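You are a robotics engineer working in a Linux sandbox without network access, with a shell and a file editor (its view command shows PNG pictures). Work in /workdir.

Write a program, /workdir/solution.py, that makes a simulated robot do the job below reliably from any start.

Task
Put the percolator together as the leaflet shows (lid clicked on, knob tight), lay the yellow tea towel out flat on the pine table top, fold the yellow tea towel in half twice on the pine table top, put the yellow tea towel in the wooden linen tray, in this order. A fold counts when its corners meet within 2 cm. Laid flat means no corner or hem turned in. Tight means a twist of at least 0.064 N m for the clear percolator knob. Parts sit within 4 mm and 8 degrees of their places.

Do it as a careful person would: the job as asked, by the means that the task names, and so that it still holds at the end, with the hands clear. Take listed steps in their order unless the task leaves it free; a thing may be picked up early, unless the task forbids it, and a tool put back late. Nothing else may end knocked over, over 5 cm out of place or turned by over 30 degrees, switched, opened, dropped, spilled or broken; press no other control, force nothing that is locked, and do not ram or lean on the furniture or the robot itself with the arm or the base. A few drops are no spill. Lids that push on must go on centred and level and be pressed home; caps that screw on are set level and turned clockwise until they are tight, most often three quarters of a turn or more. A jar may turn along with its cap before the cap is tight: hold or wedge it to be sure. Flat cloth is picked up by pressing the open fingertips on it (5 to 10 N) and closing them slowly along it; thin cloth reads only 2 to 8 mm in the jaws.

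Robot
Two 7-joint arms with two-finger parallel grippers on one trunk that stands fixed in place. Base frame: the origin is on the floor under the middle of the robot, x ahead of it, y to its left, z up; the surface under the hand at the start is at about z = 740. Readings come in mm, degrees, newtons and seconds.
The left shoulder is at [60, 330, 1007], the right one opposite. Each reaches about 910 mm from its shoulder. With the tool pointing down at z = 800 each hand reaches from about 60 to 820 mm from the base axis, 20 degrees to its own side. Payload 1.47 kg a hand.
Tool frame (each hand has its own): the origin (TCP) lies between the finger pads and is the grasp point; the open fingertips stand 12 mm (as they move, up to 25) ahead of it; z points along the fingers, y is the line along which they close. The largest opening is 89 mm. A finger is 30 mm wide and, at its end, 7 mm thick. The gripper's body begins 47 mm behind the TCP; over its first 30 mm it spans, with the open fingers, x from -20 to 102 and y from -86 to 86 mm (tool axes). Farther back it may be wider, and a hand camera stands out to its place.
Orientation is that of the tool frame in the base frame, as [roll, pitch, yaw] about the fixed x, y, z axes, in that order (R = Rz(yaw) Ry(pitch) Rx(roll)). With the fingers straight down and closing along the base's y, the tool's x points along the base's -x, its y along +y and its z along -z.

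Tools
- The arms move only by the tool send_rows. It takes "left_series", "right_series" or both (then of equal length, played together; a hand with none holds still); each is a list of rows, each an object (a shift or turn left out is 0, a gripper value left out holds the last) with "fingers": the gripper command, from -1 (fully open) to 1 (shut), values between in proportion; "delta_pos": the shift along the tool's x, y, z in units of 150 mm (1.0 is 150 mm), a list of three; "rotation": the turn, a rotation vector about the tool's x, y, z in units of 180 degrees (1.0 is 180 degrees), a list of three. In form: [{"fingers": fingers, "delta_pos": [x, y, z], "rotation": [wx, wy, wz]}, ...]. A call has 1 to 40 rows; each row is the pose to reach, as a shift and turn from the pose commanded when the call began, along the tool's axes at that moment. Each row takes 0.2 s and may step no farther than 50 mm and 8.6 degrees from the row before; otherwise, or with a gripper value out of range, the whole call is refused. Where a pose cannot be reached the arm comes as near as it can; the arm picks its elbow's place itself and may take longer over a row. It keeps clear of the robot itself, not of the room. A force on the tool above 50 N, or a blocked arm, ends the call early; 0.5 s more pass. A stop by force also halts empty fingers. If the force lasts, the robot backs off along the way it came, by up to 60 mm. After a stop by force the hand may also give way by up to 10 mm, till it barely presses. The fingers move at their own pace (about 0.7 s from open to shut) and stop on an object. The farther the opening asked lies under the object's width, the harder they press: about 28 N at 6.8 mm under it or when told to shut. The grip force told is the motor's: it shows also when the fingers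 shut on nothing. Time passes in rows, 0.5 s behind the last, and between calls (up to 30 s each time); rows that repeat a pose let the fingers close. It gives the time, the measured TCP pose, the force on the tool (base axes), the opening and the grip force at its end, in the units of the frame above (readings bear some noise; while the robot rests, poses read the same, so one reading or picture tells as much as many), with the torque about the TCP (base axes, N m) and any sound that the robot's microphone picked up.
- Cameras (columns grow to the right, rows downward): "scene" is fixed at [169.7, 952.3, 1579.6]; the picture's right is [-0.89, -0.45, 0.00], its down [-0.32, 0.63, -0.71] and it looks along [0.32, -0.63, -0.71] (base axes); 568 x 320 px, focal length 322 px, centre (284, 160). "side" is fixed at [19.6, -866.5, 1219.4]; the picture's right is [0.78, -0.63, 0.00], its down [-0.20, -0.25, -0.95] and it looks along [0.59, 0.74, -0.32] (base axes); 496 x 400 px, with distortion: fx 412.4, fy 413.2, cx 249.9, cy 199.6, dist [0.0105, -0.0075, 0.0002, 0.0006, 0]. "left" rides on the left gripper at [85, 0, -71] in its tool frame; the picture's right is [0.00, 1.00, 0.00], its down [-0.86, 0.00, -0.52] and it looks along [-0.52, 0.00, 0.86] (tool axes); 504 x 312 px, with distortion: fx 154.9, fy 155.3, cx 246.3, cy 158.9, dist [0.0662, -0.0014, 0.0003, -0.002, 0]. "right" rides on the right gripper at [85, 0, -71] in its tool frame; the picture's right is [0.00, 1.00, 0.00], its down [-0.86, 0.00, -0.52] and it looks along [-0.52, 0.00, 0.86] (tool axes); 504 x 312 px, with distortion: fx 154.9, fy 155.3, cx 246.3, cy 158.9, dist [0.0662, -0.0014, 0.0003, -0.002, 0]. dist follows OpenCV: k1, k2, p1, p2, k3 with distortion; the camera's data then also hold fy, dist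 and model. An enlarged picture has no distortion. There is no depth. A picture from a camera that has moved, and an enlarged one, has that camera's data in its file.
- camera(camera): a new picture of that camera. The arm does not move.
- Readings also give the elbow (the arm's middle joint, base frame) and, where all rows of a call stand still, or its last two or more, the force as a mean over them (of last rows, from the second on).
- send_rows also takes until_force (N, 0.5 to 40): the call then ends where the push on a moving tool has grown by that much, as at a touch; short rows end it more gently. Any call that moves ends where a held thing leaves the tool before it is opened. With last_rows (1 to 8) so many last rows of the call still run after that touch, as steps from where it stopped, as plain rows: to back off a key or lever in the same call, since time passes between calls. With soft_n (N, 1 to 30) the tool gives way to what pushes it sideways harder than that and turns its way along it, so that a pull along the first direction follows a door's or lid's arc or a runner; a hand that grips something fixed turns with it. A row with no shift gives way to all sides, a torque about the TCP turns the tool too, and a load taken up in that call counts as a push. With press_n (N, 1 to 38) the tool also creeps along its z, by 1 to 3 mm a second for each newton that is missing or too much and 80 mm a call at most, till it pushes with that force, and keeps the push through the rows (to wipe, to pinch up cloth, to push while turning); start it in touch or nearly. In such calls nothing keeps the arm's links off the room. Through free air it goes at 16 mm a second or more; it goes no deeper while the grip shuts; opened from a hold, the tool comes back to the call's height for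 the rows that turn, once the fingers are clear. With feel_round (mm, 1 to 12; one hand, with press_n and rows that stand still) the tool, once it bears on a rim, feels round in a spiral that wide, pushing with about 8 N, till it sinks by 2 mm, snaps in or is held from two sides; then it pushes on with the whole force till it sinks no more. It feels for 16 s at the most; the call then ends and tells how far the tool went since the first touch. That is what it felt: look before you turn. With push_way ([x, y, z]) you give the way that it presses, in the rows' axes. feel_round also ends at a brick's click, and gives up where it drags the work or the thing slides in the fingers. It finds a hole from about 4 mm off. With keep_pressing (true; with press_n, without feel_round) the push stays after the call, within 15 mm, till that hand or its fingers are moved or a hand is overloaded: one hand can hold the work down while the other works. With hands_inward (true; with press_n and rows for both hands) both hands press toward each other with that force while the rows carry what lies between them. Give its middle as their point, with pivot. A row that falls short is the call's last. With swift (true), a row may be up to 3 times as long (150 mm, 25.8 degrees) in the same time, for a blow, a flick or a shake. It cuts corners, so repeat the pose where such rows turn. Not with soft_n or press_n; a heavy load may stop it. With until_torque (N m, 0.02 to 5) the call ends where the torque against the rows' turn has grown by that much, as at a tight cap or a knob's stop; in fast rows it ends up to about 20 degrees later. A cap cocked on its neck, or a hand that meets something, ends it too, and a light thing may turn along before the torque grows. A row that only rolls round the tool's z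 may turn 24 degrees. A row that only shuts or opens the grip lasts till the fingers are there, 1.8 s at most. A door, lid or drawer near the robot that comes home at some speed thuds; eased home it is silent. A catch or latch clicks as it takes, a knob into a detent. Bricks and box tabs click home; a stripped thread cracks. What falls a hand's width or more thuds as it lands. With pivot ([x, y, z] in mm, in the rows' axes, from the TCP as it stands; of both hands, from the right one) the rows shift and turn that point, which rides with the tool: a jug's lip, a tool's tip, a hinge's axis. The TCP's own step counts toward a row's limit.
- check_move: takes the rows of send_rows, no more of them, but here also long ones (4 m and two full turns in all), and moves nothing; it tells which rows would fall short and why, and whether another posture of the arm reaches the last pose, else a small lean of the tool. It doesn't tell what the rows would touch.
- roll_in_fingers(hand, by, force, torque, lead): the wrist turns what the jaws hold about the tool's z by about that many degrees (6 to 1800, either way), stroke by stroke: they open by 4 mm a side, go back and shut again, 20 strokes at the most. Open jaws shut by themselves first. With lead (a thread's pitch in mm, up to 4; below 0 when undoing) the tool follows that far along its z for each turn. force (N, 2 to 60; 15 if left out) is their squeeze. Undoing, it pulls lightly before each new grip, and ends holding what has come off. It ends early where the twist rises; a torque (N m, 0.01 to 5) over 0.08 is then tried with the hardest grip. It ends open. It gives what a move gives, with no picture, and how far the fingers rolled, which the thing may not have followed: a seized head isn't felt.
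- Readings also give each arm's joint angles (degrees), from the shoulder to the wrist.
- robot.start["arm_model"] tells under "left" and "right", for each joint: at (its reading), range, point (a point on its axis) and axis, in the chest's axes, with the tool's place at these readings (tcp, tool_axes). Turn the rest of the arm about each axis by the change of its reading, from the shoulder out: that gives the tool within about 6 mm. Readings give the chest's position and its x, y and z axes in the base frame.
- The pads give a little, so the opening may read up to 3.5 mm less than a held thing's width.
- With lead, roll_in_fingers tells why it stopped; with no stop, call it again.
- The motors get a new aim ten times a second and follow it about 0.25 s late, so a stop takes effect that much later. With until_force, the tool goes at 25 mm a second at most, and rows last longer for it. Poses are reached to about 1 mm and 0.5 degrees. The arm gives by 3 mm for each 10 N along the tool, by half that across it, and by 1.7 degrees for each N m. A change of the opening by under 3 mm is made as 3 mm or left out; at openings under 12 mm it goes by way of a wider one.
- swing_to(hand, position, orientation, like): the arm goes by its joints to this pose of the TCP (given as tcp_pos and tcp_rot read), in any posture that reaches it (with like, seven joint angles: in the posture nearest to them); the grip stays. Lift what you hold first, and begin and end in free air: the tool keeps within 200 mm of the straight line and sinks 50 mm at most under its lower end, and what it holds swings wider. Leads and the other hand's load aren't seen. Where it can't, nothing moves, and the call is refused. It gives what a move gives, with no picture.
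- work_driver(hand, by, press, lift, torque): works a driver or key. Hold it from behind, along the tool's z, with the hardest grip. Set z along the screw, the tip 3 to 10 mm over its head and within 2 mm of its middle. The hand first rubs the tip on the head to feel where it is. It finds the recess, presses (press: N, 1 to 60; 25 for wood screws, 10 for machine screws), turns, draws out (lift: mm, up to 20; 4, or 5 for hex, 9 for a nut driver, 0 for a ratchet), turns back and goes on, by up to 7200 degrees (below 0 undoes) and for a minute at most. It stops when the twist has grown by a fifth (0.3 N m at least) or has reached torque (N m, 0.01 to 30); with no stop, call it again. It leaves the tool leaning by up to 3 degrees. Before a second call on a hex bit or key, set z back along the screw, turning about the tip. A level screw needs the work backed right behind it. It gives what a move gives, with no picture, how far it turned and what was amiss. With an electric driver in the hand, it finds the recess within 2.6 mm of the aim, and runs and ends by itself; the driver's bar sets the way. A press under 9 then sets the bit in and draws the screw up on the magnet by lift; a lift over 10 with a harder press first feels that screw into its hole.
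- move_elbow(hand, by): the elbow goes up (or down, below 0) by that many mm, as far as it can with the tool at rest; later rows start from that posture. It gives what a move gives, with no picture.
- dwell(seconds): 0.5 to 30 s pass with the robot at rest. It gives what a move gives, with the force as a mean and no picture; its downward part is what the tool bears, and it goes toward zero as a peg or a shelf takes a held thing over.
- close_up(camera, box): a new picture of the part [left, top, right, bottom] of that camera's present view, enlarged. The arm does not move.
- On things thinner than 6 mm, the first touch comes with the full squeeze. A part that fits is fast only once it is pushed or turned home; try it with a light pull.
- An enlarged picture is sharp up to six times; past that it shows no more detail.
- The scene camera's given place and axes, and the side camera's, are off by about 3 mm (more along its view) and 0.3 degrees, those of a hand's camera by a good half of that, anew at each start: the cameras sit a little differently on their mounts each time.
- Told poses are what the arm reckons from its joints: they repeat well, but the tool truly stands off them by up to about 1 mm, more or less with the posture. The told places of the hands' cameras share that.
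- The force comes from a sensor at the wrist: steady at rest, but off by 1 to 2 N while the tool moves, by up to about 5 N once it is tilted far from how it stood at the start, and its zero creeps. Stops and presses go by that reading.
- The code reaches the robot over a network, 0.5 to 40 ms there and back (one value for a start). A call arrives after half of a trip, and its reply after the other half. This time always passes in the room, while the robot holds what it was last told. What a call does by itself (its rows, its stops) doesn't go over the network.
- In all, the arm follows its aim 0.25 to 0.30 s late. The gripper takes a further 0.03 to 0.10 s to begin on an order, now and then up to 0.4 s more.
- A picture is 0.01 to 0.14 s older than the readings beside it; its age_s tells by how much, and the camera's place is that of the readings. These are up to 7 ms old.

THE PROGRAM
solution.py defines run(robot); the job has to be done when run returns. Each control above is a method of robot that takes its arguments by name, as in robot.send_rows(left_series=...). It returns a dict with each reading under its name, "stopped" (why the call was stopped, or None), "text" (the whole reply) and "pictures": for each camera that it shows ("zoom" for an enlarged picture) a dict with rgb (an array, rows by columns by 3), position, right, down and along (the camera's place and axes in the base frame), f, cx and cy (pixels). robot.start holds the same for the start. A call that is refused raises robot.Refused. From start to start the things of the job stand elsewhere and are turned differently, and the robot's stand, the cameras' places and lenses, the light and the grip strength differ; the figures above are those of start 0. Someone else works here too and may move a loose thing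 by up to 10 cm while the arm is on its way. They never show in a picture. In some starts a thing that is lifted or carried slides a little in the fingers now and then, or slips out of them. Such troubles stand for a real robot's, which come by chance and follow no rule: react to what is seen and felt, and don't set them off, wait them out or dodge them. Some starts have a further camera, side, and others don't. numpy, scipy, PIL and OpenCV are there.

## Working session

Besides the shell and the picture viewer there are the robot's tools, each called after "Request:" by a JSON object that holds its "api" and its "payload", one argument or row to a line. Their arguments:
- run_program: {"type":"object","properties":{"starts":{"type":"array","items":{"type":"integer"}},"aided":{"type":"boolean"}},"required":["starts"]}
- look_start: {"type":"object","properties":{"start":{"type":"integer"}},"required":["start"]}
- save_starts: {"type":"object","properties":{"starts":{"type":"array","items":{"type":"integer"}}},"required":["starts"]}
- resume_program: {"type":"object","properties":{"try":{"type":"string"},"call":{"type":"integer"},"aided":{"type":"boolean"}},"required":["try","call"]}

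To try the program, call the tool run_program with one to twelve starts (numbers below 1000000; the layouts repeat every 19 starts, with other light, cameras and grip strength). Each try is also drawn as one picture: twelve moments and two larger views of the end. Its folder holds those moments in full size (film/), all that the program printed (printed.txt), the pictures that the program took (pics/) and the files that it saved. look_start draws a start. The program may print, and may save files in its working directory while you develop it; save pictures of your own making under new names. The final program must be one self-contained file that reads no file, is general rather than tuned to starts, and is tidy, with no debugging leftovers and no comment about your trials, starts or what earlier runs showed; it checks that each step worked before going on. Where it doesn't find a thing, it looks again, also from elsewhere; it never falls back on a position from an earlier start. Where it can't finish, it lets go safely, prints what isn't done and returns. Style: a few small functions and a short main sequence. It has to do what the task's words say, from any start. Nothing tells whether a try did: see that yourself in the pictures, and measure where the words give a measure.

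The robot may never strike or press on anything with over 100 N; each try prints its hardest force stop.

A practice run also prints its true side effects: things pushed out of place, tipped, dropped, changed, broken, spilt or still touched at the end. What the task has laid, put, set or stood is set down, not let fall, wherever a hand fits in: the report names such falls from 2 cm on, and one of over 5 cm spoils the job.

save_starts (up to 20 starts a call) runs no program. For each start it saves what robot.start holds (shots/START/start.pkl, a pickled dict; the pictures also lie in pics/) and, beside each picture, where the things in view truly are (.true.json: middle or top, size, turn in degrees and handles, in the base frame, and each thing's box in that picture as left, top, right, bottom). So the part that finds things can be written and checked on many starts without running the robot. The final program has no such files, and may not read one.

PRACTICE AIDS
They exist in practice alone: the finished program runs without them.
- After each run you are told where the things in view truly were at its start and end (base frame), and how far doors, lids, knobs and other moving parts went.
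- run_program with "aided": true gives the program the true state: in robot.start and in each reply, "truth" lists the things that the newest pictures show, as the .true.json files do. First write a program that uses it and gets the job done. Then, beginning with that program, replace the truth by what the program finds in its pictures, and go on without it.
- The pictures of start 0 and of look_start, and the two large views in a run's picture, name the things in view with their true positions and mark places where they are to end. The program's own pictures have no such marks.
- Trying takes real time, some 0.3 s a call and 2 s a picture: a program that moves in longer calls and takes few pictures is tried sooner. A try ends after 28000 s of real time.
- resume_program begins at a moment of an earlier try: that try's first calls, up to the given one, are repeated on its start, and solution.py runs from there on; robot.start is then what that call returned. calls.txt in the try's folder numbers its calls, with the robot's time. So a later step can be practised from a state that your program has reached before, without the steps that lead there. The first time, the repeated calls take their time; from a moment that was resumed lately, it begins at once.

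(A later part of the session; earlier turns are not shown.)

View /workdir/m0.png

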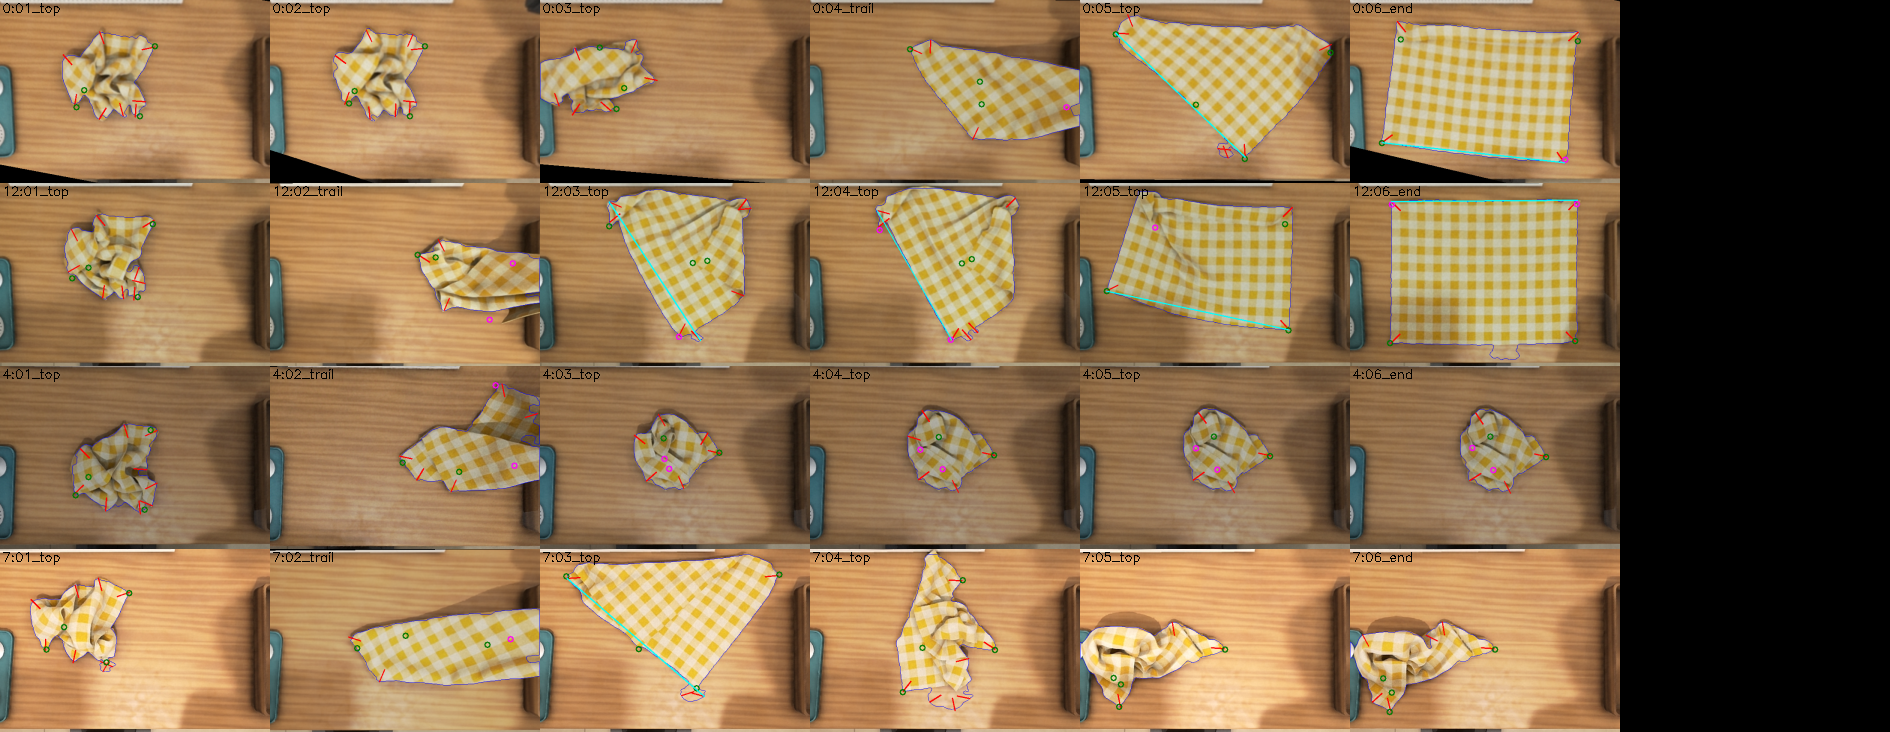

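```bash
cd /workdir; cat mk.sh; cat dev/p0_head.py dev/p1_arms.py dev/p2_view.py
```

```text
#!/bin/bash
cd /workdir/dev; cat p0_head.py p1_arms.py p2_view.py p3_parts_see.py p4_towel_see.py dbg.py "$@" > ../solution.py; cd ..; python3 -c "import solution"; date
"""Assemble the percolator, then spread, fold and put away the tea towel."""
import collections
import itertools

import cv2
import numpy as np
from scipy import ndimage
from scipy.optimize import least_squares
from scipy.spatial.transform import Rotation

HANDS = ("left", "right")
SIDE = {"left": 1.0, "right": -1.0}
OPEN = 89.0
TABLE = 740.0


class Failed(Exception):
    """A step could not be done."""


def unit(v):
    v = np.asarray(v, float)
    return v / np.linalg.norm(v)


def norm(v):
    return float(np.linalg.norm(v))


def heading(v):
    return float(np.degrees(np.arctan2(v[1], v[0])))


def toward(angle):
    return np.array([np.cos(np.radians(angle)), np.sin(np.radians(angle))])


def wrap(angle, period=360.0):
    return (angle + period / 2) % period - period / 2


# ---------------------------------------------------------------- moving the arms

def pose(xy, z, yaw, lean=(0.0, 0.0)):
    """A hand pose: place, turn about the vertical, and the way the fingers lean (degrees).

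    At yaw 0 the fingers close along y and the camera is on the robot's side."""
    return np.array([xy[0], xy[1], z, yaw, lean[0], lean[1]], float)


def axes_of(p):
    lean = Rotation.from_rotvec([p[5], -p[4], 0.0], degrees=True)
    return (lean * Rotation.from_euler("z", p[3], degrees=True)).as_matrix() @ np.diag([-1.0, 1.0, -1.0])


def raised(p, dz):
    return p + [0, 0, dz, 0, 0, 0]


def turned(p, angle):
    return p + [0, 0, 0, angle, 0, 0]


def fingertip(gap):
    """How far the fingertips stand ahead of the TCP at this opening."""
    return 25.0 - 13.0 * ((gap - 10.0) / 79.0) ** 2


class Arms:
    """The robot's controls, with poses in the base frame."""

    def __init__(self, robot):
        self.robot = robot
        self.now = robot.dwell(seconds=0.5)
        self.shoulder = {h: np.array(self.now["chest position"][:2]) + [60.0, 330.0 * SIDE[h]] for h in HANDS}
        self.aim = {h: self.pose(h) for h in HANDS}
        self.camera_shift = {h: np.zeros(3) for h in HANDS}

    def axes(self, hand):
        return Rotation.from_euler("xyz", self.now[hand + "_tcp_rot"], degrees=True).as_matrix()

    def place(self, hand):
        return np.array(self.now[hand + "_tcp_pos"], float)

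    def gap(self, hand):
        return self.now[hand + "_finger_gap"]

    def force(self, hand):
        return np.array(self.now[hand + "_contact_force"], float)

    def wrist(self, hand, xy, yaw):
        """The last joint's angle that this yaw takes with the elbow up."""
        return SIDE[hand] * (yaw - heading(np.asarray(xy[:2]) - self.shoulder[hand])) - 180.0

    def yaw_for(self, hand, xy, wrist):
        return SIDE[hand] * (wrist - self.wrist(hand, xy, 0.0))

    def easy_yaw(self, hand, xy, yaw, period=360.0, wrist=0.0):
        """The yaw, give or take whole periods, that leaves the last joint nearest to `wrist`."""
        return yaw - SIDE[hand] * period * round((self.wrist(hand, xy, yaw) - wrist) / period)

    def pose(self, hand):
        axes, place = self.axes(hand), self.place(hand)
        flat = axes[:2, 2]
        lean = flat / max(norm(flat), 1e-9) * np.degrees(np.arctan2(norm(flat), -axes[2, 2]))
        yaw = heading(Rotation.from_rotvec([-lean[1], lean[0], 0], degrees=True).apply(-axes[:, 0]))
        return pose(place, place[2], self.easy_yaw(hand, place, yaw, wrist=self.now[hand + "_joint angles"][6]), lean)

    def call(self, control, hands, goals=None, **arguments):
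        """Use a control, and keep track of the poses that the next rows will start from."""
        self.now = getattr(self.robot, control)(**arguments)
        for hand in hands:
            found = self.pose(hand)
            goal = goals[hand] if goals and not self.now["stopped"] else found
            self.aim[hand] = goal + 0.3 * (found - goal) if norm(found - goal) < 2.0 else found
        return self.now["stopped"]

    def rows(self, hand, poses, gaps):
        place, axes = self.aim[hand][:3], axes_of(self.aim[hand])
        rows = []
        for p, gap in zip(poses, gaps):
            row = {"delta_pos": (axes.T @ (p[:3] - place) / 150.0).tolist(),
                   "rotation": (Rotation.from_matrix(axes.T @ axes_of(p)).as_rotvec() / np.pi).tolist()}
            if gap is not None:
                row["fingers"] = float(np.clip(1.0 - 2.0 * gap / OPEN, -1.0, 1.0))
            rows.append(row)
        return rows

    def trace(self, ways, speed, spin):
        """Cut each hand's way points into rows that the hands play together."""
        last = {h: self.aim[h] for h in ways}
        out = {h: [] for h in ways}
        for goals in zip(*ways.values()):
            steps = [g - last[h] for h, g in zip(ways, goals)]
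            seconds = max(max(norm(s[:3]) / speed, (abs(s[3]) + norm(s[4:])) / spin) for s in steps)
            count = max(1, int(np.ceil(seconds / 0.2)))
            for h, s in zip(ways, steps):
                out[h] += [last[h] + s * k / count for k in range(1, count + 1)]
                last[h] = last[h] + s
        return {h: poses + poses[-1:] for h, poses in out.items()}

    def move(self, ways, speed=220.0, gap=None, spin=40.0, **options):
        """Take one or both hands through their way points; returns why it stopped, or None."""
        poses = self.trace({h: np.atleast_2d(w) for h, w in ways.items()}, speed, spin)
        total = len(next(iter(poses.values())))
        size = int(np.ceil(total / np.ceil(total / 40)))
        for first in range(0, total, size):
            part = {h: p[first:first + size] for h, p in poses.items()}
            series = {h + "_series": self.rows(h, p, [gap] * size) for h, p in part.items()}
            if self.call("send_rows", part, {h: p[-1] for h, p in part.items()}, **series, **options):
                return self.now["stopped"]
            if any(norm(self.place(h) - p[-1][:3]) > 15 for h, p in part.items()):
                log('SHORT', {h: (self.place(h), p[-1]) for h, p in part.items()}, [str(v)[:150] for k, v in self.now.items() if 'reach' in k])  #DBG
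                return "out of reach"
        return None

    def travel(self, goals, height, **options):
        """Go up to a safe height, across, and down to the goals."""
        def lifted(p):
            return raised(p, max(0.0, height - p[2]))
        return self.move({h: [lifted(self.aim[h]), lifted(goal), goal] for h, goal in goals.items()}, **options)

    def fingers(self, hands, gaps, **options):
        gaps = np.atleast_1d(gaps)
        series = {h + "_series": self.rows(h, [self.aim[h]] * len(gaps), gaps) for h in hands}
        return self.call("send_rows", hands, None if options else self.aim, **series, **options)

    def swing(self, hand, goal):
        """Go by the joints, and arrive with the elbow up."""
        reach = heading(goal[:2] - self.shoulder[hand]) * -SIDE[hand]
        like = [reach, 5.0, 0.0, 105.0, 0.0, 75.0, float(np.clip(self.wrist(hand, goal, goal[3]), -170, 170))]
        turn = Rotation.from_matrix(axes_of(goal)).as_euler("xyz", degrees=True)
        self.call("swing_to", [hand], {hand: goal}, hand=hand, position=goal[:3].tolist(), orientation=turn.tolist(),
                  like=like)

    def wait(self, seconds):
        self.call("dwell", [], seconds=seconds)

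    def picture(self, hand, points=None):
        """The hand camera's picture, or the part of it that shows these points, enlarged."""
        shift = self.axes(hand) @ self.camera_shift[hand]
        whole = View(self.robot.camera(camera=hand)["pictures"][hand], shift)
        if points is None:
            return whole
        return View(self.robot.close_up(camera=hand, box=whole.box_round(points))["pictures"]["zoom"], shift)


# ---------------------------------------------------------------- pictures

class View:
    """A picture with its camera."""

    def __init__(self, picture, shift):
        self.rgb = picture["rgb"]
        self.eye = np.array(picture["position"], float) + shift
        self.axes = np.array([picture["right"], picture["down"], picture["along"]], float)
        self.focal = np.array([picture["f"], picture.get("fy", picture["f"])], float)
        self.centre = np.array([picture["cx"], picture["cy"]], float)
        self.dist = np.array(picture.get("dist", np.zeros(5)), float)
        self.size = np.array(self.rgb.shape[1::-1])

    def project(self, points):
        local = (np.asarray(points, float) - self.eye) @ self.axes.T
        depth = np.maximum(local[..., 2], 1e-3)
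        x, y = local[..., 0] / depth, local[..., 1] / depth
        k1, k2, p1, p2, _ = self.dist
        r2 = np.minimum(x * x + y * y, 9.0)
        gain = 1 + k1 * r2 + k2 * r2 * r2
        bent = np.stack([x * gain + 2 * p1 * x * y + p2 * (r2 + 2 * x * x),
                         y * gain + p1 * (r2 + 2 * y * y) + 2 * p2 * x * y], -1)
        return bent * self.focal + self.centre - 0.5

    def rays(self, pixels):
        flat = (np.asarray(pixels, float).reshape(-1, 1, 2) + 0.5 - self.centre) / self.focal
        flat = cv2.undistortPoints(flat, np.eye(3), self.dist).reshape(-1, 2)
        return np.c_[flat, np.ones(len(flat))] @ self.axes

    def on_level(self, pixels, z):
        rays = self.rays(pixels)
        return self.eye + rays * ((z - self.eye[2]) / rays[:, 2:])

    def box_round(self, points):
        """The part of the picture that holds these points."""
        pixels = self.project(points).reshape(-1, 2)
        low = np.clip(pixels.min(0), 0, self.size - 30)
        return [int(round(edge)) for edge in np.r_[low, np.clip(pixels.max(0), low + 30, self.size)]]


def patch(low, high, z):
    return np.array([[x, y, z] for x in (low[0], high[0]) for y in (low[1], high[1])])


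def circle(middle, radius):
    return middle + np.c_[radius * toward(np.arange(0, 360, 30)).T, np.zeros(12)]


def tints(rgb, blur=0.8):
    """Redness, yellowness and brightness, as logarithms: a change of light only shifts them."""
    light = np.log(cv2.GaussianBlur(rgb.astype(np.float32), (0, 0), blur) + 4.0)
    return light[..., 0] - light[..., 1], light[..., 1] - light[..., 2], light[..., 1]


def disc(radius):
    size = 2 * int(round(radius)) + 1
    return cv2.getStructuringElement(cv2.MORPH_ELLIPSE, (size, size))


def morph(mask, how, radius):
    return cv2.morphologyEx(mask.astype(np.uint8), how, disc(radius)) > 0


def largest(mask, weight=None):
    labels, count = ndimage.label(mask)
    if not count:
        return mask
    return labels == 1 + np.argmax(ndimage.sum(mask if weight is None else weight, labels, range(1, count + 1)))


class Plan:
    """What some views show of a level, drawn from above; rows run along x, columns along y."""

    def __init__(self, views, low, high, z, cell=1.0):
        self.low, self.cell = np.array(low, float), cell
        self.xy = np.stack(np.meshgrid(*[np.arange(a, b, cell) for a, b in zip(low, high)], indexing="ij"), -1)
        points = np.dstack([self.xy, np.full(self.xy.shape[:2], z)])
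        self.rgb = np.zeros(self.xy.shape[:2] + (3,), np.uint8)
        self.seen = np.zeros(self.xy.shape[:2], bool)
        for view in views:
            pixels = view.project(points).astype(np.float32)
            inside = ((pixels >= 0) & (pixels <= view.size - 1)).all(-1)
            self.rgb[inside] = cv2.remap(view.rgb, pixels, None, cv2.INTER_LINEAR)[inside]
            self.seen |= inside

    def outline(self, mask):
        """The mask's border, anticlockwise, a point for each millimetre."""
        loops, _ = cv2.findContours(mask.astype(np.uint8), cv2.RETR_EXTERNAL, cv2.CHAIN_APPROX_NONE)
        loop = max(loops, key=len)[:, 0, ::-1] * self.cell + self.low
        loop = ndimage.gaussian_filter1d(loop, 1.5, axis=0, mode="wrap")
        if cv2.contourArea(loop.astype(np.float32), oriented=True) < 0:
            loop = loop[::-1]
        run = np.r_[0, np.cumsum(np.linalg.norm(np.diff(loop, axis=0), axis=1))]
        return np.stack([np.interp(np.arange(0, run[-1]), run, c) for c in loop.T], -1)
```

```bash
cd /workdir; cat dev/p4_towel_see.py dev/p6_towel.py
```

```text
# ---------------------------------------------------------------- seeing the towel

LONG, SHORT = 420.0, 336.0
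Tip = collections.namedtuple("Tip", "point inward angle")


def local_mean(values, where, reach):
    """The mean of the values round each cell, over the marked cells alone."""
    where = where.astype(np.float32)
    total, weight = 1e-6 * np.median(values[where > 0]), 1e-6
    for width, share in ((reach, 1.0), (3 * reach, 0.01)):
        total = total + share * cv2.GaussianBlur(values * where, (0, 0), width)
        weight = weight + share * cv2.GaussianBlur(where, (0, 0), width)
    return total / weight


def towel_mask(plan, allowed):
    """Where the plan shows the towel.

    Its yellow and its white squares are plain to tell; the pale ones between are told from
    the wood by the squares and the wood next to them, so that shadows do no harm."""
    red, yellow, bright = tints(plan.rgb)
    usable = plan.seen & allowed
    woody = usable & (red > 0.12) & (yellow > 0.2) & (yellow < 0.8)
    if woody.sum() < 500:
        return np.zeros_like(usable)
    red0, yellow0, bright0 = (np.median(c[woody]) for c in (red, yellow, bright))
    gold = usable & (yellow > yellow0 + 0.33) & (red < red0 + 0.2) & (bright > bright0 - 0.8)
    gold = morph(gold, cv2.MORPH_OPEN, 2 / plan.cell)
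    if not gold.any():
        return gold
    near = ndimage.distance_transform_edt(~gold) * plan.cell < 36
    white = near & usable & (yellow < yellow0 - 0.18) & (red > -0.2) & (bright > local_mean(bright, gold, 12) - 0.1)
    core = morph(gold | morph(white, cv2.MORPH_OPEN, 2 / plan.cell), cv2.MORPH_CLOSE, 12 / plan.cell)
    like_wood = np.abs(yellow - yellow0) < 0.18
    pale = morph(core & like_wood, cv2.MORPH_ERODE, 2 / plan.cell)
    if not pale.any():
        return largest(core)
    tone = red - 0.3 * bright
    pale_tone = local_mean(tone, pale, 9 / plan.cell)
    band = usable & morph(core, cv2.MORPH_DILATE, 23 / plan.cell) & (red > -0.2)
    mask = morph(core, cv2.MORPH_DILATE, 8 / plan.cell)
    for _ in range(3):
        wood = woody & like_wood & (bright > bright0 - 0.7) & ~morph(mask, cv2.MORPH_DILATE, 4 / plan.cell)
        middle = (pale_tone + np.maximum(local_mean(tone, wood, 9 / plan.cell), pale_tone + 0.1)) / 2
        mask = gold | white | band & (tone < middle)
        mask = ndimage.binary_fill_holes(morph(mask, cv2.MORPH_CLOSE, 3 / plan.cell))
        mask = largest(morph(mask, cv2.MORPH_OPEN, 2 / plan.cell), gold)
    return mask


def tips_of(outline, arm=32):
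    """The outline's pointed places."""
    back, ahead = np.roll(outline, arm, 0) - outline, np.roll(outline, -arm, 0) - outline
    angle = (np.degrees(np.arctan2(back[:, 1], back[:, 0]) - np.arctan2(ahead[:, 1], ahead[:, 0]))) % 360
    tips = []
    for i in np.flatnonzero((angle == ndimage.minimum_filter1d(angle, arm + 1, mode="wrap")) & (angle < 140)):
        sides = [outline[(i + way * np.arange(7, arm + 12)) % len(outline)] for way in (1, -1)]
        ways = [unit(s[len(s) // 2:].mean(0) - s[:len(s) // 2].mean(0)) for s in sides]
        point, opening = outline[i], (heading(ways[1]) - heading(ways[0])) % 360
        if 50 < opening < 130:
            run = np.linalg.solve(np.c_[ways[0], -ways[1]], sides[1].mean(0) - sides[0].mean(0))
            meeting = sides[0].mean(0) + run[0] * ways[0]
            point = meeting if norm(meeting - point) < 9 else point
        tips.append(Tip(point, heading(ways[0]) + opening / 2, opening))
    return tips


class Sight:
    """The towel as it lies: its outline, its tips, and the way its checks run."""

    def __init__(self, plan, allowed):
        self.plan, self.mask = plan, towel_mask(plan, allowed)
        if self.mask.sum() < 3000:
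            raise Failed("the towel was not found")
        self.outline = plan.outline(self.mask)
        inside = morph(allowed & plan.seen, cv2.MORPH_ERODE, 4)
        inside[[0, -1]] = inside[:, [0, -1]] = False
        inside = morph(inside, cv2.MORPH_ERODE, 3)
        self.tips = [tip for tip in tips_of(self.outline) if self.at(inside, tip.point)]
        down, across = np.gradient(tints(plan.rgb, 1.5)[1])
        slope = (down + 1j * across) * morph(self.mask, cv2.MORPH_ERODE, 4)
        fourfold = slope ** 4 / (np.abs(slope) ** 2 + 1e-9)
        fourfold = ndimage.gaussian_filter(fourfold.real, 9) + 1j * ndimage.gaussian_filter(fourfold.imag, 9)
        self.grain = self.mask * fourfold / (np.abs(fourfold) + 1e-12)

    def at(self, field, points):
        cells = np.clip(np.rint(points - self.plan.low).astype(int), 0, np.array(field.shape) - 1)
        return field[cells[..., 0], cells[..., 1]]

    def with_grain(self, points, direction):
        """1 where the checks at these points run along this direction, -1 where they run aslant."""
        return float(np.mean(self.at(self.grain, points) * np.exp(-4j * np.radians(direction))).real)

    def squareness(self, tip):
        """How much a tip looks like one of the towel's own corners, up to 1."""
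        return self.with_grain(tip.point + 28 * toward(tip.inward), tip.inward + 45) - abs(tip.angle - 90) / 45

    def long_hems(self):
        """Pairs of tips that a long hem on top seems to join: (score, left tip, right tip, way into the cloth)."""
        found = []
        for a, b in itertools.permutations(self.tips, 2):
            run = b.point - a.point
            if run[1] < 0 and 345 < norm(run) < 445:
                normal = toward(heading(run) + 90)
                normal *= np.sign(normal @ (toward(a.inward) + toward(b.inward)))
                strip = a.point + np.linspace(0.12, 0.88, 30)[:, None] * run + 24 * normal
                ends = sum(max(0.0, self.squareness(tip)) for tip in (a, b))
                found.append((self.with_grain(strip, heading(run)) - abs(norm(run) - LONG) / 400 + 0.1 * ends,
                              a, b, heading(normal)))
        return sorted(found, key=lambda hem: -hem[0])


# ---------------------------------------------------------------- handling the towel

OTHER = {"left": "right", "right": "left"}
PINCH = 34.0


class Towel:
    """Both hands' work on the towel, within the clear part of the table from `low` to `high`."""

    def __init__(self, arms, low, high):
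        self.arms, self.low, self.high = arms, np.array(low, float), np.array(high, float)
        self.mid = (self.low + self.high) / 2
        self.near_hem = max(self.low[0] + 18.0, 240.0)
        self.level_yaw = {}

    def usable(self, hand, xy, yaw):
        """The nearest yaw that the wrist can take there."""
        return self.arms.yaw_for(hand, xy, np.clip(self.arms.wrist(hand, xy, yaw), -165.0, 165.0))

    def park(self, hand):
        self.arms.travel({hand: pose((300, 520 * SIDE[hand]), TABLE + 340, 70 * SIDE[hand])}, TABLE + 260, gap=OPEN)

    def look(self, hand, tag, centre=None):
        xy = (self.mid if centre is None else centre) + [55.0, 0.0]
        self.arms.travel({hand: pose(xy, TABLE + 420, self.usable(hand, xy, 0.0), (-11, 0))}, TABLE + 260, gap=OPEN)
        low, high = self.low - [10, 40], self.high + [10, 40]
        plan = Plan([self.arms.picture(hand, patch(low, high, TABLE))], low, high, TABLE + 1)
        sight = Sight(plan, (plan.xy[..., 0] > self.low[0] + 2) & (plan.xy[..., 0] < self.high[0] - 2))
        draw(self, sight, tag)  #DBG
        return sight

    def spot(self, hand, xy, closing, span):
        """The pose for a pinch that closes along `closing`, of cloth that will be drawn taut along `span`."""
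        turn = wrap(-90.0 * SIDE[hand] - span)
        choices = [closing + 90.0 + k * 180.0 for k in range(-4, 4)]

        def strain(yaw):
            beyond = max(0.0, abs(self.arms.wrist(hand, xy, yaw)) - 165.0)
            return 50 * beyond + abs(SIDE[hand] * (yaw + turn) - 60.0)

        yaw = min(choices, key=strain)
        self.level_yaw[hand] = yaw + turn
        return pose(xy, TABLE, yaw)

    def tip_spot(self, hand, tip, span=None):
        span = tip.inward if span is None else span
        return self.spot(hand, tip.point + 20.0 * toward(tip.inward), tip.inward, span)

    def hem_spot(self, hand, corner, along, inward):
        return self.spot(hand, corner + 16.0 * toward(along) + (PINCH / 2 - 3.0) * toward(inward), inward, along)

    def pinch(self, spots, gap=PINCH):
        arms = self.arms
        spots = {h: raised(p, fingertip(gap)) for h, p in spots.items()}
        arms.travel({h: raised(p, 25) for h, p in spots.items()}, TABLE + 200, gap=gap)
        arms.move({h: raised(p, 3) for h, p in spots.items()}, speed=25, until_force=7)
        arms.fingers(spots, [gap, gap, gap, 0, 0], press_n=7)
        say(arms, 'shut', *spots)  #DBG
        arms.move({h: raised(arms.aim[h], 25) for h in spots}, speed=60)
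        self.check_hold(spots)

    def check_hold(self, hands):
        if min(self.arms.gap(h) for h in hands) < 0.8:
            raise Failed("the towel is not in the hand")

    def carry(self, ways, speed=130.0):
        if self.arms.move(ways, speed=speed):
            raise Failed("the towel could not be carried on")
        self.check_hold(ways)

    def release(self, hands, gap=50.0):
        self.arms.fingers(hands, gap)
        self.arms.move({h: raised(self.arms.aim[h], 110) for h in hands}, speed=100)

    def trail(self, hand):
        """Let the towel hang from one hand, then draw it over the table: its lowest corner comes last."""
        arms, side = self.arms, SIDE[hand]

        def at(across, height, lean):
            xy = np.array([self.low[0] + 200.0, self.mid[1] + side * across])
            return pose(xy, TABLE + height, self.usable(hand, xy, 30.0 * side), lean * unit(xy - arms.shoulder[hand]))

        self.carry({hand: [raised(arms.aim[hand], 200), at(-190, 570, 55)]}, speed=200)
        arms.wait(1.0)
        self.carry({hand: [at(-170, 520, 48), at(130, 270, 0), at(250, 230, 0)]})

    def abreast(self, x, height, width, lean=0.0):
        """Poses for the hands side by side."""
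        places = {h: np.array([x, self.mid[1] + SIDE[h] * width / 2]) for h in HANDS}
        return {h: pose(xy, TABLE + height, self.usable(h, xy, self.level_yaw[h]), (lean, 0)) for h, xy in places.items()}

    def carry_abreast(self, *stations):
        way = [self.abreast(*station) for station in stations]
        self.carry({h: [poses[h] for poses in way] for h in HANDS})

    def stretch(self, most):
        """Lift the towel between the hands and draw it taut; returns how far apart they get."""
        arms, x = self.arms, self.low[0] + 170.0
        width = min(norm(arms.place("left") - arms.place("right")), 280.0)
        self.carry({h: raised(arms.aim[h], max(0.0, TABLE + 120 - arms.aim[h][2])) for h in HANDS})
        self.carry_abreast((x, 400, width))
        arms.move(self.abreast(x, 400, most), speed=25, until_force=2.0)
        width = norm(arms.place("left") - arms.place("right"))
        log('WIDTH', round(width), arms.gap('left'), arms.gap('right'), arms.force('left'), [round(arms.aim[h][3]) for h in HANDS]); towel_truth(arms, 'side', 'scene')  #DBG
        return width

    def lay(self, width, length):
        """Draw the hanging towel over the table's front edge, and down flat behind it."""
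        edge, end = self.low[0], self.near_hem + 322.0
        self.carry_abreast((edge - 15, 380, width, -22), (edge - 15, length - 40, width, -22), (edge + 140, 130, width),
                           (end - 40, 45, width), (end, 29, width))
        self.release(HANDS)

    def lay_by_hem(self, sight, left, right, inward):
        """Take a long hem by its ends and lay the towel down from it."""
        spots = {}
        for hand, tip, far in (("left", left, right), ("right", right, left)):
            along = heading(far.point - tip.point)
            if sight.squareness(tip) > 0.4:
                swing = 45.0 * np.sign(wrap(inward - along))
                spots[hand] = self.hem_spot(hand, tip.point, tip.inward - swing, tip.inward + swing)
            else:
                spots[hand] = self.tip_spot(hand, tip, along)
        self.pinch(spots)
        self.lay(self.stretch(LONG) - 6, SHORT - 14)

    def lay_by_diagonal(self, sight):
        """Hang the towel from a tip, take the corner that trails, and lay it down from these two."""
        middle = sight.outline.mean(0)
        tip = max(sight.tips, key=lambda t: sight.squareness(t) + norm(t.point - middle) / 100)
        self.pinch({"right": self.tip_spot("right", tip)})
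        self.trail("right")
        self.level_yaw["right"] = self.level_yaw["right"]
        tips = self.look("left", "trail", self.mid + [0, 110]).tips
        self.pinch({"left": self.tip_spot("left", max(tips, key=lambda t: t.point[1]))})
        self.lay(self.stretch(self.high[1] - self.low[1] - 40) - 12, 260)

    def drop_all(self):
        """Lower whatever the hands hold, and let it go."""
        holding = [h for h in HANDS if 0.8 < self.arms.gap(h) < 20]
        if len(holding) == 2:
            self.arms.move(self.abreast(self.low[0] + 250, 150, 260))
            self.arms.move(self.abreast(self.low[0] + 250, 60, 260))
        elif holding:
            hand = holding[0]
            self.park(OTHER[hand])
            self.arms.travel({hand: pose(self.mid, TABLE + 80, self.usable(hand, self.mid, self.arms.aim[hand][3]))}, TABLE + 350)
        self.arms.fingers(HANDS, 60.0)

    def spread(self, rounds=5):
        for _ in range(rounds):
            self.park("left")
            sight = self.look("right", "top")
            hems = sight.long_hems()
            try:
                if sight.mask.sum() > 0.975 * LONG * SHORT:
                    return log('FLAT')
                if hems and hems[0][0] > 0.7:
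                    self.lay_by_hem(sight, *hems[0][1:])
                else:
                    self.lay_by_diagonal(sight)
            except Failed as trouble:
                log('TROUBLE', trouble)  #DBG
                self.drop_all()
        self.park("left")
        self.look("right", "end")
```

```bash
cd /workdir; cat dev/tw.py dev/dbg.py dev/e10.py dev/off.py; cat ev.py cl.sh lg.sh; ls runs dev
```

```text
_N = [0]
def towel_truth(arms, *cams):
    for c in cams:
        try: arms.robot.camera(camera=c)
        except Exception: continue
    return true_corners(arms)
def true_corners(arms):
    for t in arms.robot.seen:
        if t['name'] == 'yellow tea towel':
            log('   true', np.array(t['own_corners']).astype(int).tolist(), 'open', t['lies_open'], 'top', t['top_z']); return np.array(t['own_corners'])
def draw(tw, S, tag):
    plan = S.plan; c = true_corners(tw.arms) if hasattr(tw.arms.robot, 'seen') else None
    _N[0] += 1
    np.savez_compressed(f'q{_N[0]:02d}_{tag}.npz', rgb=plan.rgb, seen=plan.seen, low=plan.low, zone=np.r_[tw.low, tw.high], true=c if c is not None else np.zeros(0))
    im = plan.rgb.copy()
    q = np.clip(((S.outline - plan.low) / plan.cell).round().astype(int), 0, np.array(im.shape[:2]) - 1); im[q[:, 0], q[:, 1]] = (0, 0, 255)
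    px = lambda w: tuple(int(k) for k in ((w[:2] - plan.low) / plan.cell)[::-1])
    for t in S.tips: cv2.line(im, px(t.point), px(t.point + 30 * toward(t.inward)), (255, 0, 0), 2)
    for k in ([] if c is None else c): cv2.circle(im, px(k), 6, (0, 120, 0) if k[2] < 748 else (255, 0, 255), 2)
    hems = S.long_hems()
    for h in hems[:1]: cv2.line(im, px(h[1].point), px(h[2].point), (0, 255, 255) if h[0] > 0.7 else (90, 90, 90), 2)
    cv2.imwrite(f'p{_N[0]:02d}_{tag}.png', im[::-1, ::-1, ::-1])
    log(f'LOOK{_N[0]}', tag, 'area', round(S.mask.sum() / LONG / SHORT, 3), 'hems', [round(h[0], 2) for h in hems[:3]])
def true_zone(a, robot, move=True):
    T = {t['name']: t for t in robot.start['truth']}
    a.swing('left', pose((380, 330), 1080, 45)); a.swing('right', pose((380, -330), 1080, -45))
    T.update(truth(robot, 'right', 'left'))
    a.move({'right': pose((430, -50), 1100, -20)}); T.update(truth(robot, 'right'))
    x0 = T['pine table top']['top'][0] - 405
    D = T['draining tray']; ang = np.radians(D['yaw'] + 90)
    left = min(D['centre'][1] - 135 * np.cos(ang) - 105 * abs(np.sin(ang)), T['percolator pot']['centre'][1] - 145)
    width = min(550, left - (T['pine table top']['top'][1] - 497 - 150 + 225))
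    L = T['linen box']; c = np.array(L['top'][:2]); ang = L['yaw'] + 90
    g = c + toward(ang - 90) * 109.5
    yaw = a.easy_yaw('right', g, ang, 180, wrist=0)
    if move:
        a.travel({'right': pose(g, 785, yaw)}, 900, gap=45); a.fingers(['right'], 0)
        a.move({'right': pose([x0 + 180, left - width - 222], 786, yaw - ang)}, speed=100); a.fingers(['right'], 45); a.move({'right': raised(a.aim['right'], 120)})
    F = T['percolator leaflet']; c = np.array(F['centre'][:2]); foot = c[0] - 96.5; ang = F['yaw'] + 90
    front = foot - 210 * abs(np.sin(np.radians(ang))); want = max(x0 + 18, 240) + 380
    if front < want and move:
        goal = min(foot + 40, max(want, foot + 3))
        def at(x, zz): return {h: pose((x, c[1] - 30 + 110 * SIDE[h]), zz, 20 * SIDE[h]) for h in HANDS}
        x = foot - 140 * abs(np.sin(np.radians(ang))) - 30
        a.travel(at(x, 772), 950, gap=0); a.move(at(goal - 13, 772), speed=50); a.move(at(goal - 30, 950))
        front = goal
    tw = Towel(a, (x0, left - width), (front, left)); log('zone', tw.low, tw.high); tw.park('left')
    return tw
def jaws(a, h, tag, r=38):
    v = a.picture(h, cube(a.place(h) - [0, 0, 25], r) * [1, 1, 1]); _N[0] += 1
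    cv2.imwrite(f'j{_N[0]:02d}_{tag}.png', v.rgb[..., ::-1])
def near_look(tw, h, xy, tag, half=90):
    a = tw.arms; low, high = np.array(xy[:2]) - half, np.array(xy[:2]) + half
    plan = Plan([a.picture(h, patch(low, high, TABLE))], low, high, TABLE + 1, 0.5); c = true_corners(a); _N[0] += 1
    cv2.imwrite(f'j{_N[0]:02d}_{tag}.png', plan.rgb[::-1, ::-1, ::-1]); return c
import time as _time, pickle as _pickle
np.set_printoptions(precision=1, suppress=True, linewidth=200)
_T0 = _time.time()
def log(*a):
    with open('log.txt', 'a') as f: print(f'[{_time.time()-_T0:5.0f}]', *a, file=f)
def say(arms, tag, *hands):
    n = arms.now
    for h in hands or HANDS:
        log(tag, 't', n['t'], h[0], arms.pose(h), 'F', arms.force(h), 'gap', arms.gap(h), n[h + '_gripper_force'], 'q', np.array(n[h + '_joint angles']).round(0).astype(int), (n['stopped'] or '')[:90], *[f'{k[:25]}: {str(v)[:110]}' for k, v in n.items() if ('reach' in k and k.startswith(h)) or 'sound' in k or 'hear' in k])
_TRUTH = {}
def truth(robot, *cams):
    for c in cams:
        r = robot.camera(camera=c)
        for t in r.get('truth', []): _TRUTH[t['name']] = t
    return _TRUTH
def corners(robot, cam='scene'):
    _TRUTH.pop('yellow tea towel', None)
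    for c in (cam, 'side', 'right', 'left'):
        t = truth(robot, c).get('yellow tea towel')
        if t: break
    log('towel', np.array(t['own_corners']).astype(int).tolist(), 'open', t['lies_open'], 'top', t['top_z'])
    return np.array(t['own_corners'])
def cube(c, r):
    return np.array(c, float) + np.array([[i, j, k] for i in (-1, 1) for j in (-1, 1) for k in (-1, 1)]) * r
def snap(arms, cam, c, r):
    try:
        v = View(arms.robot.camera(camera=cam)['pictures'][cam]); return arms.robot.close_up(camera=cam, box=v.box_round(cube(c, r)))
    except Exception as e: log('snap', e)
class Spy:
    """Keeps the truth of the newest picture."""
    def __init__(self, robot): self._r = robot; self.seen = []
    def __getattr__(self, k):
        f = getattr(self._r, k)
        if k != 'camera': return f
        def g(**kw):
            r = f(**kw); self.seen = r.get('truth', []); return r
        return g
def knob_truth(a):
    T = truth(a.robot, 'left'); log('    ', [(k[-4:], T[k]['centre'], T[k]['yaw'], T[k]['tilt'], T[k]['foot_top_z'][0]) for k in ('clear percolator knob', 'percolator lid', 'percolator pot') if k in T])
def run(robot):
    a = Arms(Spy(robot)); tw = true_zone(a, robot); tw.spread(4)
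import sys,json,glob,pickle,numpy as np,cv2
from PIL import Image
sys.path.insert(0,'/workdir')
def loadpic(f):
    d=json.load(open(f[:-4]+'.json')); d['rgb']=np.array(Image.open(f).convert('RGB')); return d
def ns(*parts):
    g={}
    for p in parts: exec(compile(open(f'/workdir/dev/{p}.py').read(),p,'exec'),g)
    return g
def sheet(ims,cols,out='/workdir/m0.png',w=None):
    ims=[cv2.cvtColor(i,cv2.COLOR_GRAY2RGB) if i.ndim==2 else i for i in ims]
    if w: ims=[cv2.resize(i,(w,int(i.shape[0]*w/i.shape[1])),interpolation=cv2.INTER_AREA) for i in ims]
    H=max(i.shape[0] for i in ims);W=max(i.shape[1] for i in ims); R=(len(ims)+cols-1)//cols
    o=np.zeros((H*R,W*cols,3),np.uint8)
    for k,i in enumerate(ims): o[k//cols*H:k//cols*H+i.shape[0],k%cols*W:k%cols*W+i.shape[1]]=i
    Image.fromarray(o).save(out)
def things(s):
    T={}
    for f in glob.glob(f'/workdir/shots/{s}/pics/*.true.json'):
        for t in json.load(open(f))['things']: T[t['name']]=t
    return T

def loadq(f,g):
    d=np.load(f); P=g['Plan'].__new__(g['Plan']); P.rgb=d['rgb']; P.seen=d['seen']; P.low=d['low']; P.cell=1.0
    P.xy=np.stack(np.meshgrid(P.low[0]+np.arange(P.rgb.shape[0]),P.low[1]+np.arange(P.rgb.shape[1]),indexing='ij'),-1)
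    z=d['zone']; return P,(P.xy[...,0]>z[0]+2)&(P.xy[...,0]<z[2]-2),d['true']
#!/usr/bin/env python3
# ev.py RUN [thumb width] [starts] : one line of events per start + montage m0.png of the plans
import sys,glob,re,cv2,numpy as np
w=int(sys.argv[2]) if len(sys.argv)>2 else 270; rows=[]; per=1900//w
for d in sorted(glob.glob(f'runs/{sys.argv[1]}_start*')):
    s=d.split('start')[1]
    if len(sys.argv)>3 and s not in sys.argv[3].split(','): continue
    o=[]
    for l in open(d+'/log.txt'):
        l=l[8:].strip()
        if l.startswith('shut'): o.append(l.split()[3]+re.search(r'gap (\S+)',l).group(1))
        elif l.startswith('LOOK'): o.append('|'+l[4:].replace(' area ',' ').replace(' hems ',' ').replace(', ',' ').replace(' []',''))
        elif l.startswith('WIDTH'): o.append('W'+'/'.join(l.split()[1:4]))
        elif l[:4].isupper() and l[:4].isalpha(): o.append(re.sub(' +',' ',l)[:90].replace('the towel ',''))
    print('==',s,' '.join(o))
    ims=[]
    for f in sorted(glob.glob(d+'/p[0-9]*.png')):
        i=cv2.resize(cv2.imread(f),(w,int(w*0.68)),interpolation=cv2.INTER_AREA); cv2.putText(i,s+':'+f.split('/')[-1][1:-4],(2,12),0,0.42,(0,0,0),1); ims.append(i)
    for k in range(0,len(ims),per): rows.append(np.hstack((ims[k:k+per]+[np.zeros_like(ims[0])]*per)[:per]))
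if rows: cv2.imwrite('m0.png',np.vstack(rows))
#!/bin/bash
# cl.sh run start : very compact cloth log
cut -c9- runs/$1_start$2/log.txt | sed 's/ q \[[^]]*\]//; s/  */ /g; s/\[ /[/g; s/stopped in row [0-9]* (\(left\|right\) hand).*/STOP/; s/\.[0-9]\? / /g; s/\], \[/|/g; s/, / /g' | cut -c1-${3:-130}
#!/bin/bash
# lg.sh run start [width]: compact log
cut -c9- runs/$1_start$2/log.txt | sed 's/ q \[[^]]*\]//; s/  */ /g; s/\[ /[/g; s/stopped in row [0-9]* (\(left\|right\) hand)/STOP/' | cut -c1-${3:-170}
dev:
dbg.py
e1.py
e10.py
e11.py
e2.py
e3.py
e4.py
e5.py
e6.py
e7.py
e8.py
e9.py
kin.py
lib0.py
mont.py
off.py
p0_head.py
p1_arms.py
p2_view.py
p3_parts_see.py
p4_towel_see.py
p5_percolator.py
p6_towel.py
t1.py
t2.py
t3.py
t4.py
t5.py
t6.py
tw.py

runs:
002_start2
003_start0
004_start0
004_start4
004_start8
005_start0
005_start10
005_start12
005_start4
005_start5
005_start7
006_start0
006_start1
006_start14
006_start2
006_start4
006_start5
006_start7
006_start8
007_start0
007_start11
007_start13
007_start2
008_start0
008_start13
009_start0
010_start13
010_start14
010_start2
010_start24
010_start35
010_start49
011_start13
012_start101
012_start102
012_start13
012_start14
012_start2
012_start24
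012_start35
012_start49
013_start13
013_start24
014_start101
014_start13
015_start13
016_start1
016_start14
016_start15
016_start16
016_start17
016_start18
016_start3
016_start9
017_start13
018_start0
018_start12
018_start7
019_start0
020_start0
020_start12
020_start4
020_start7
```

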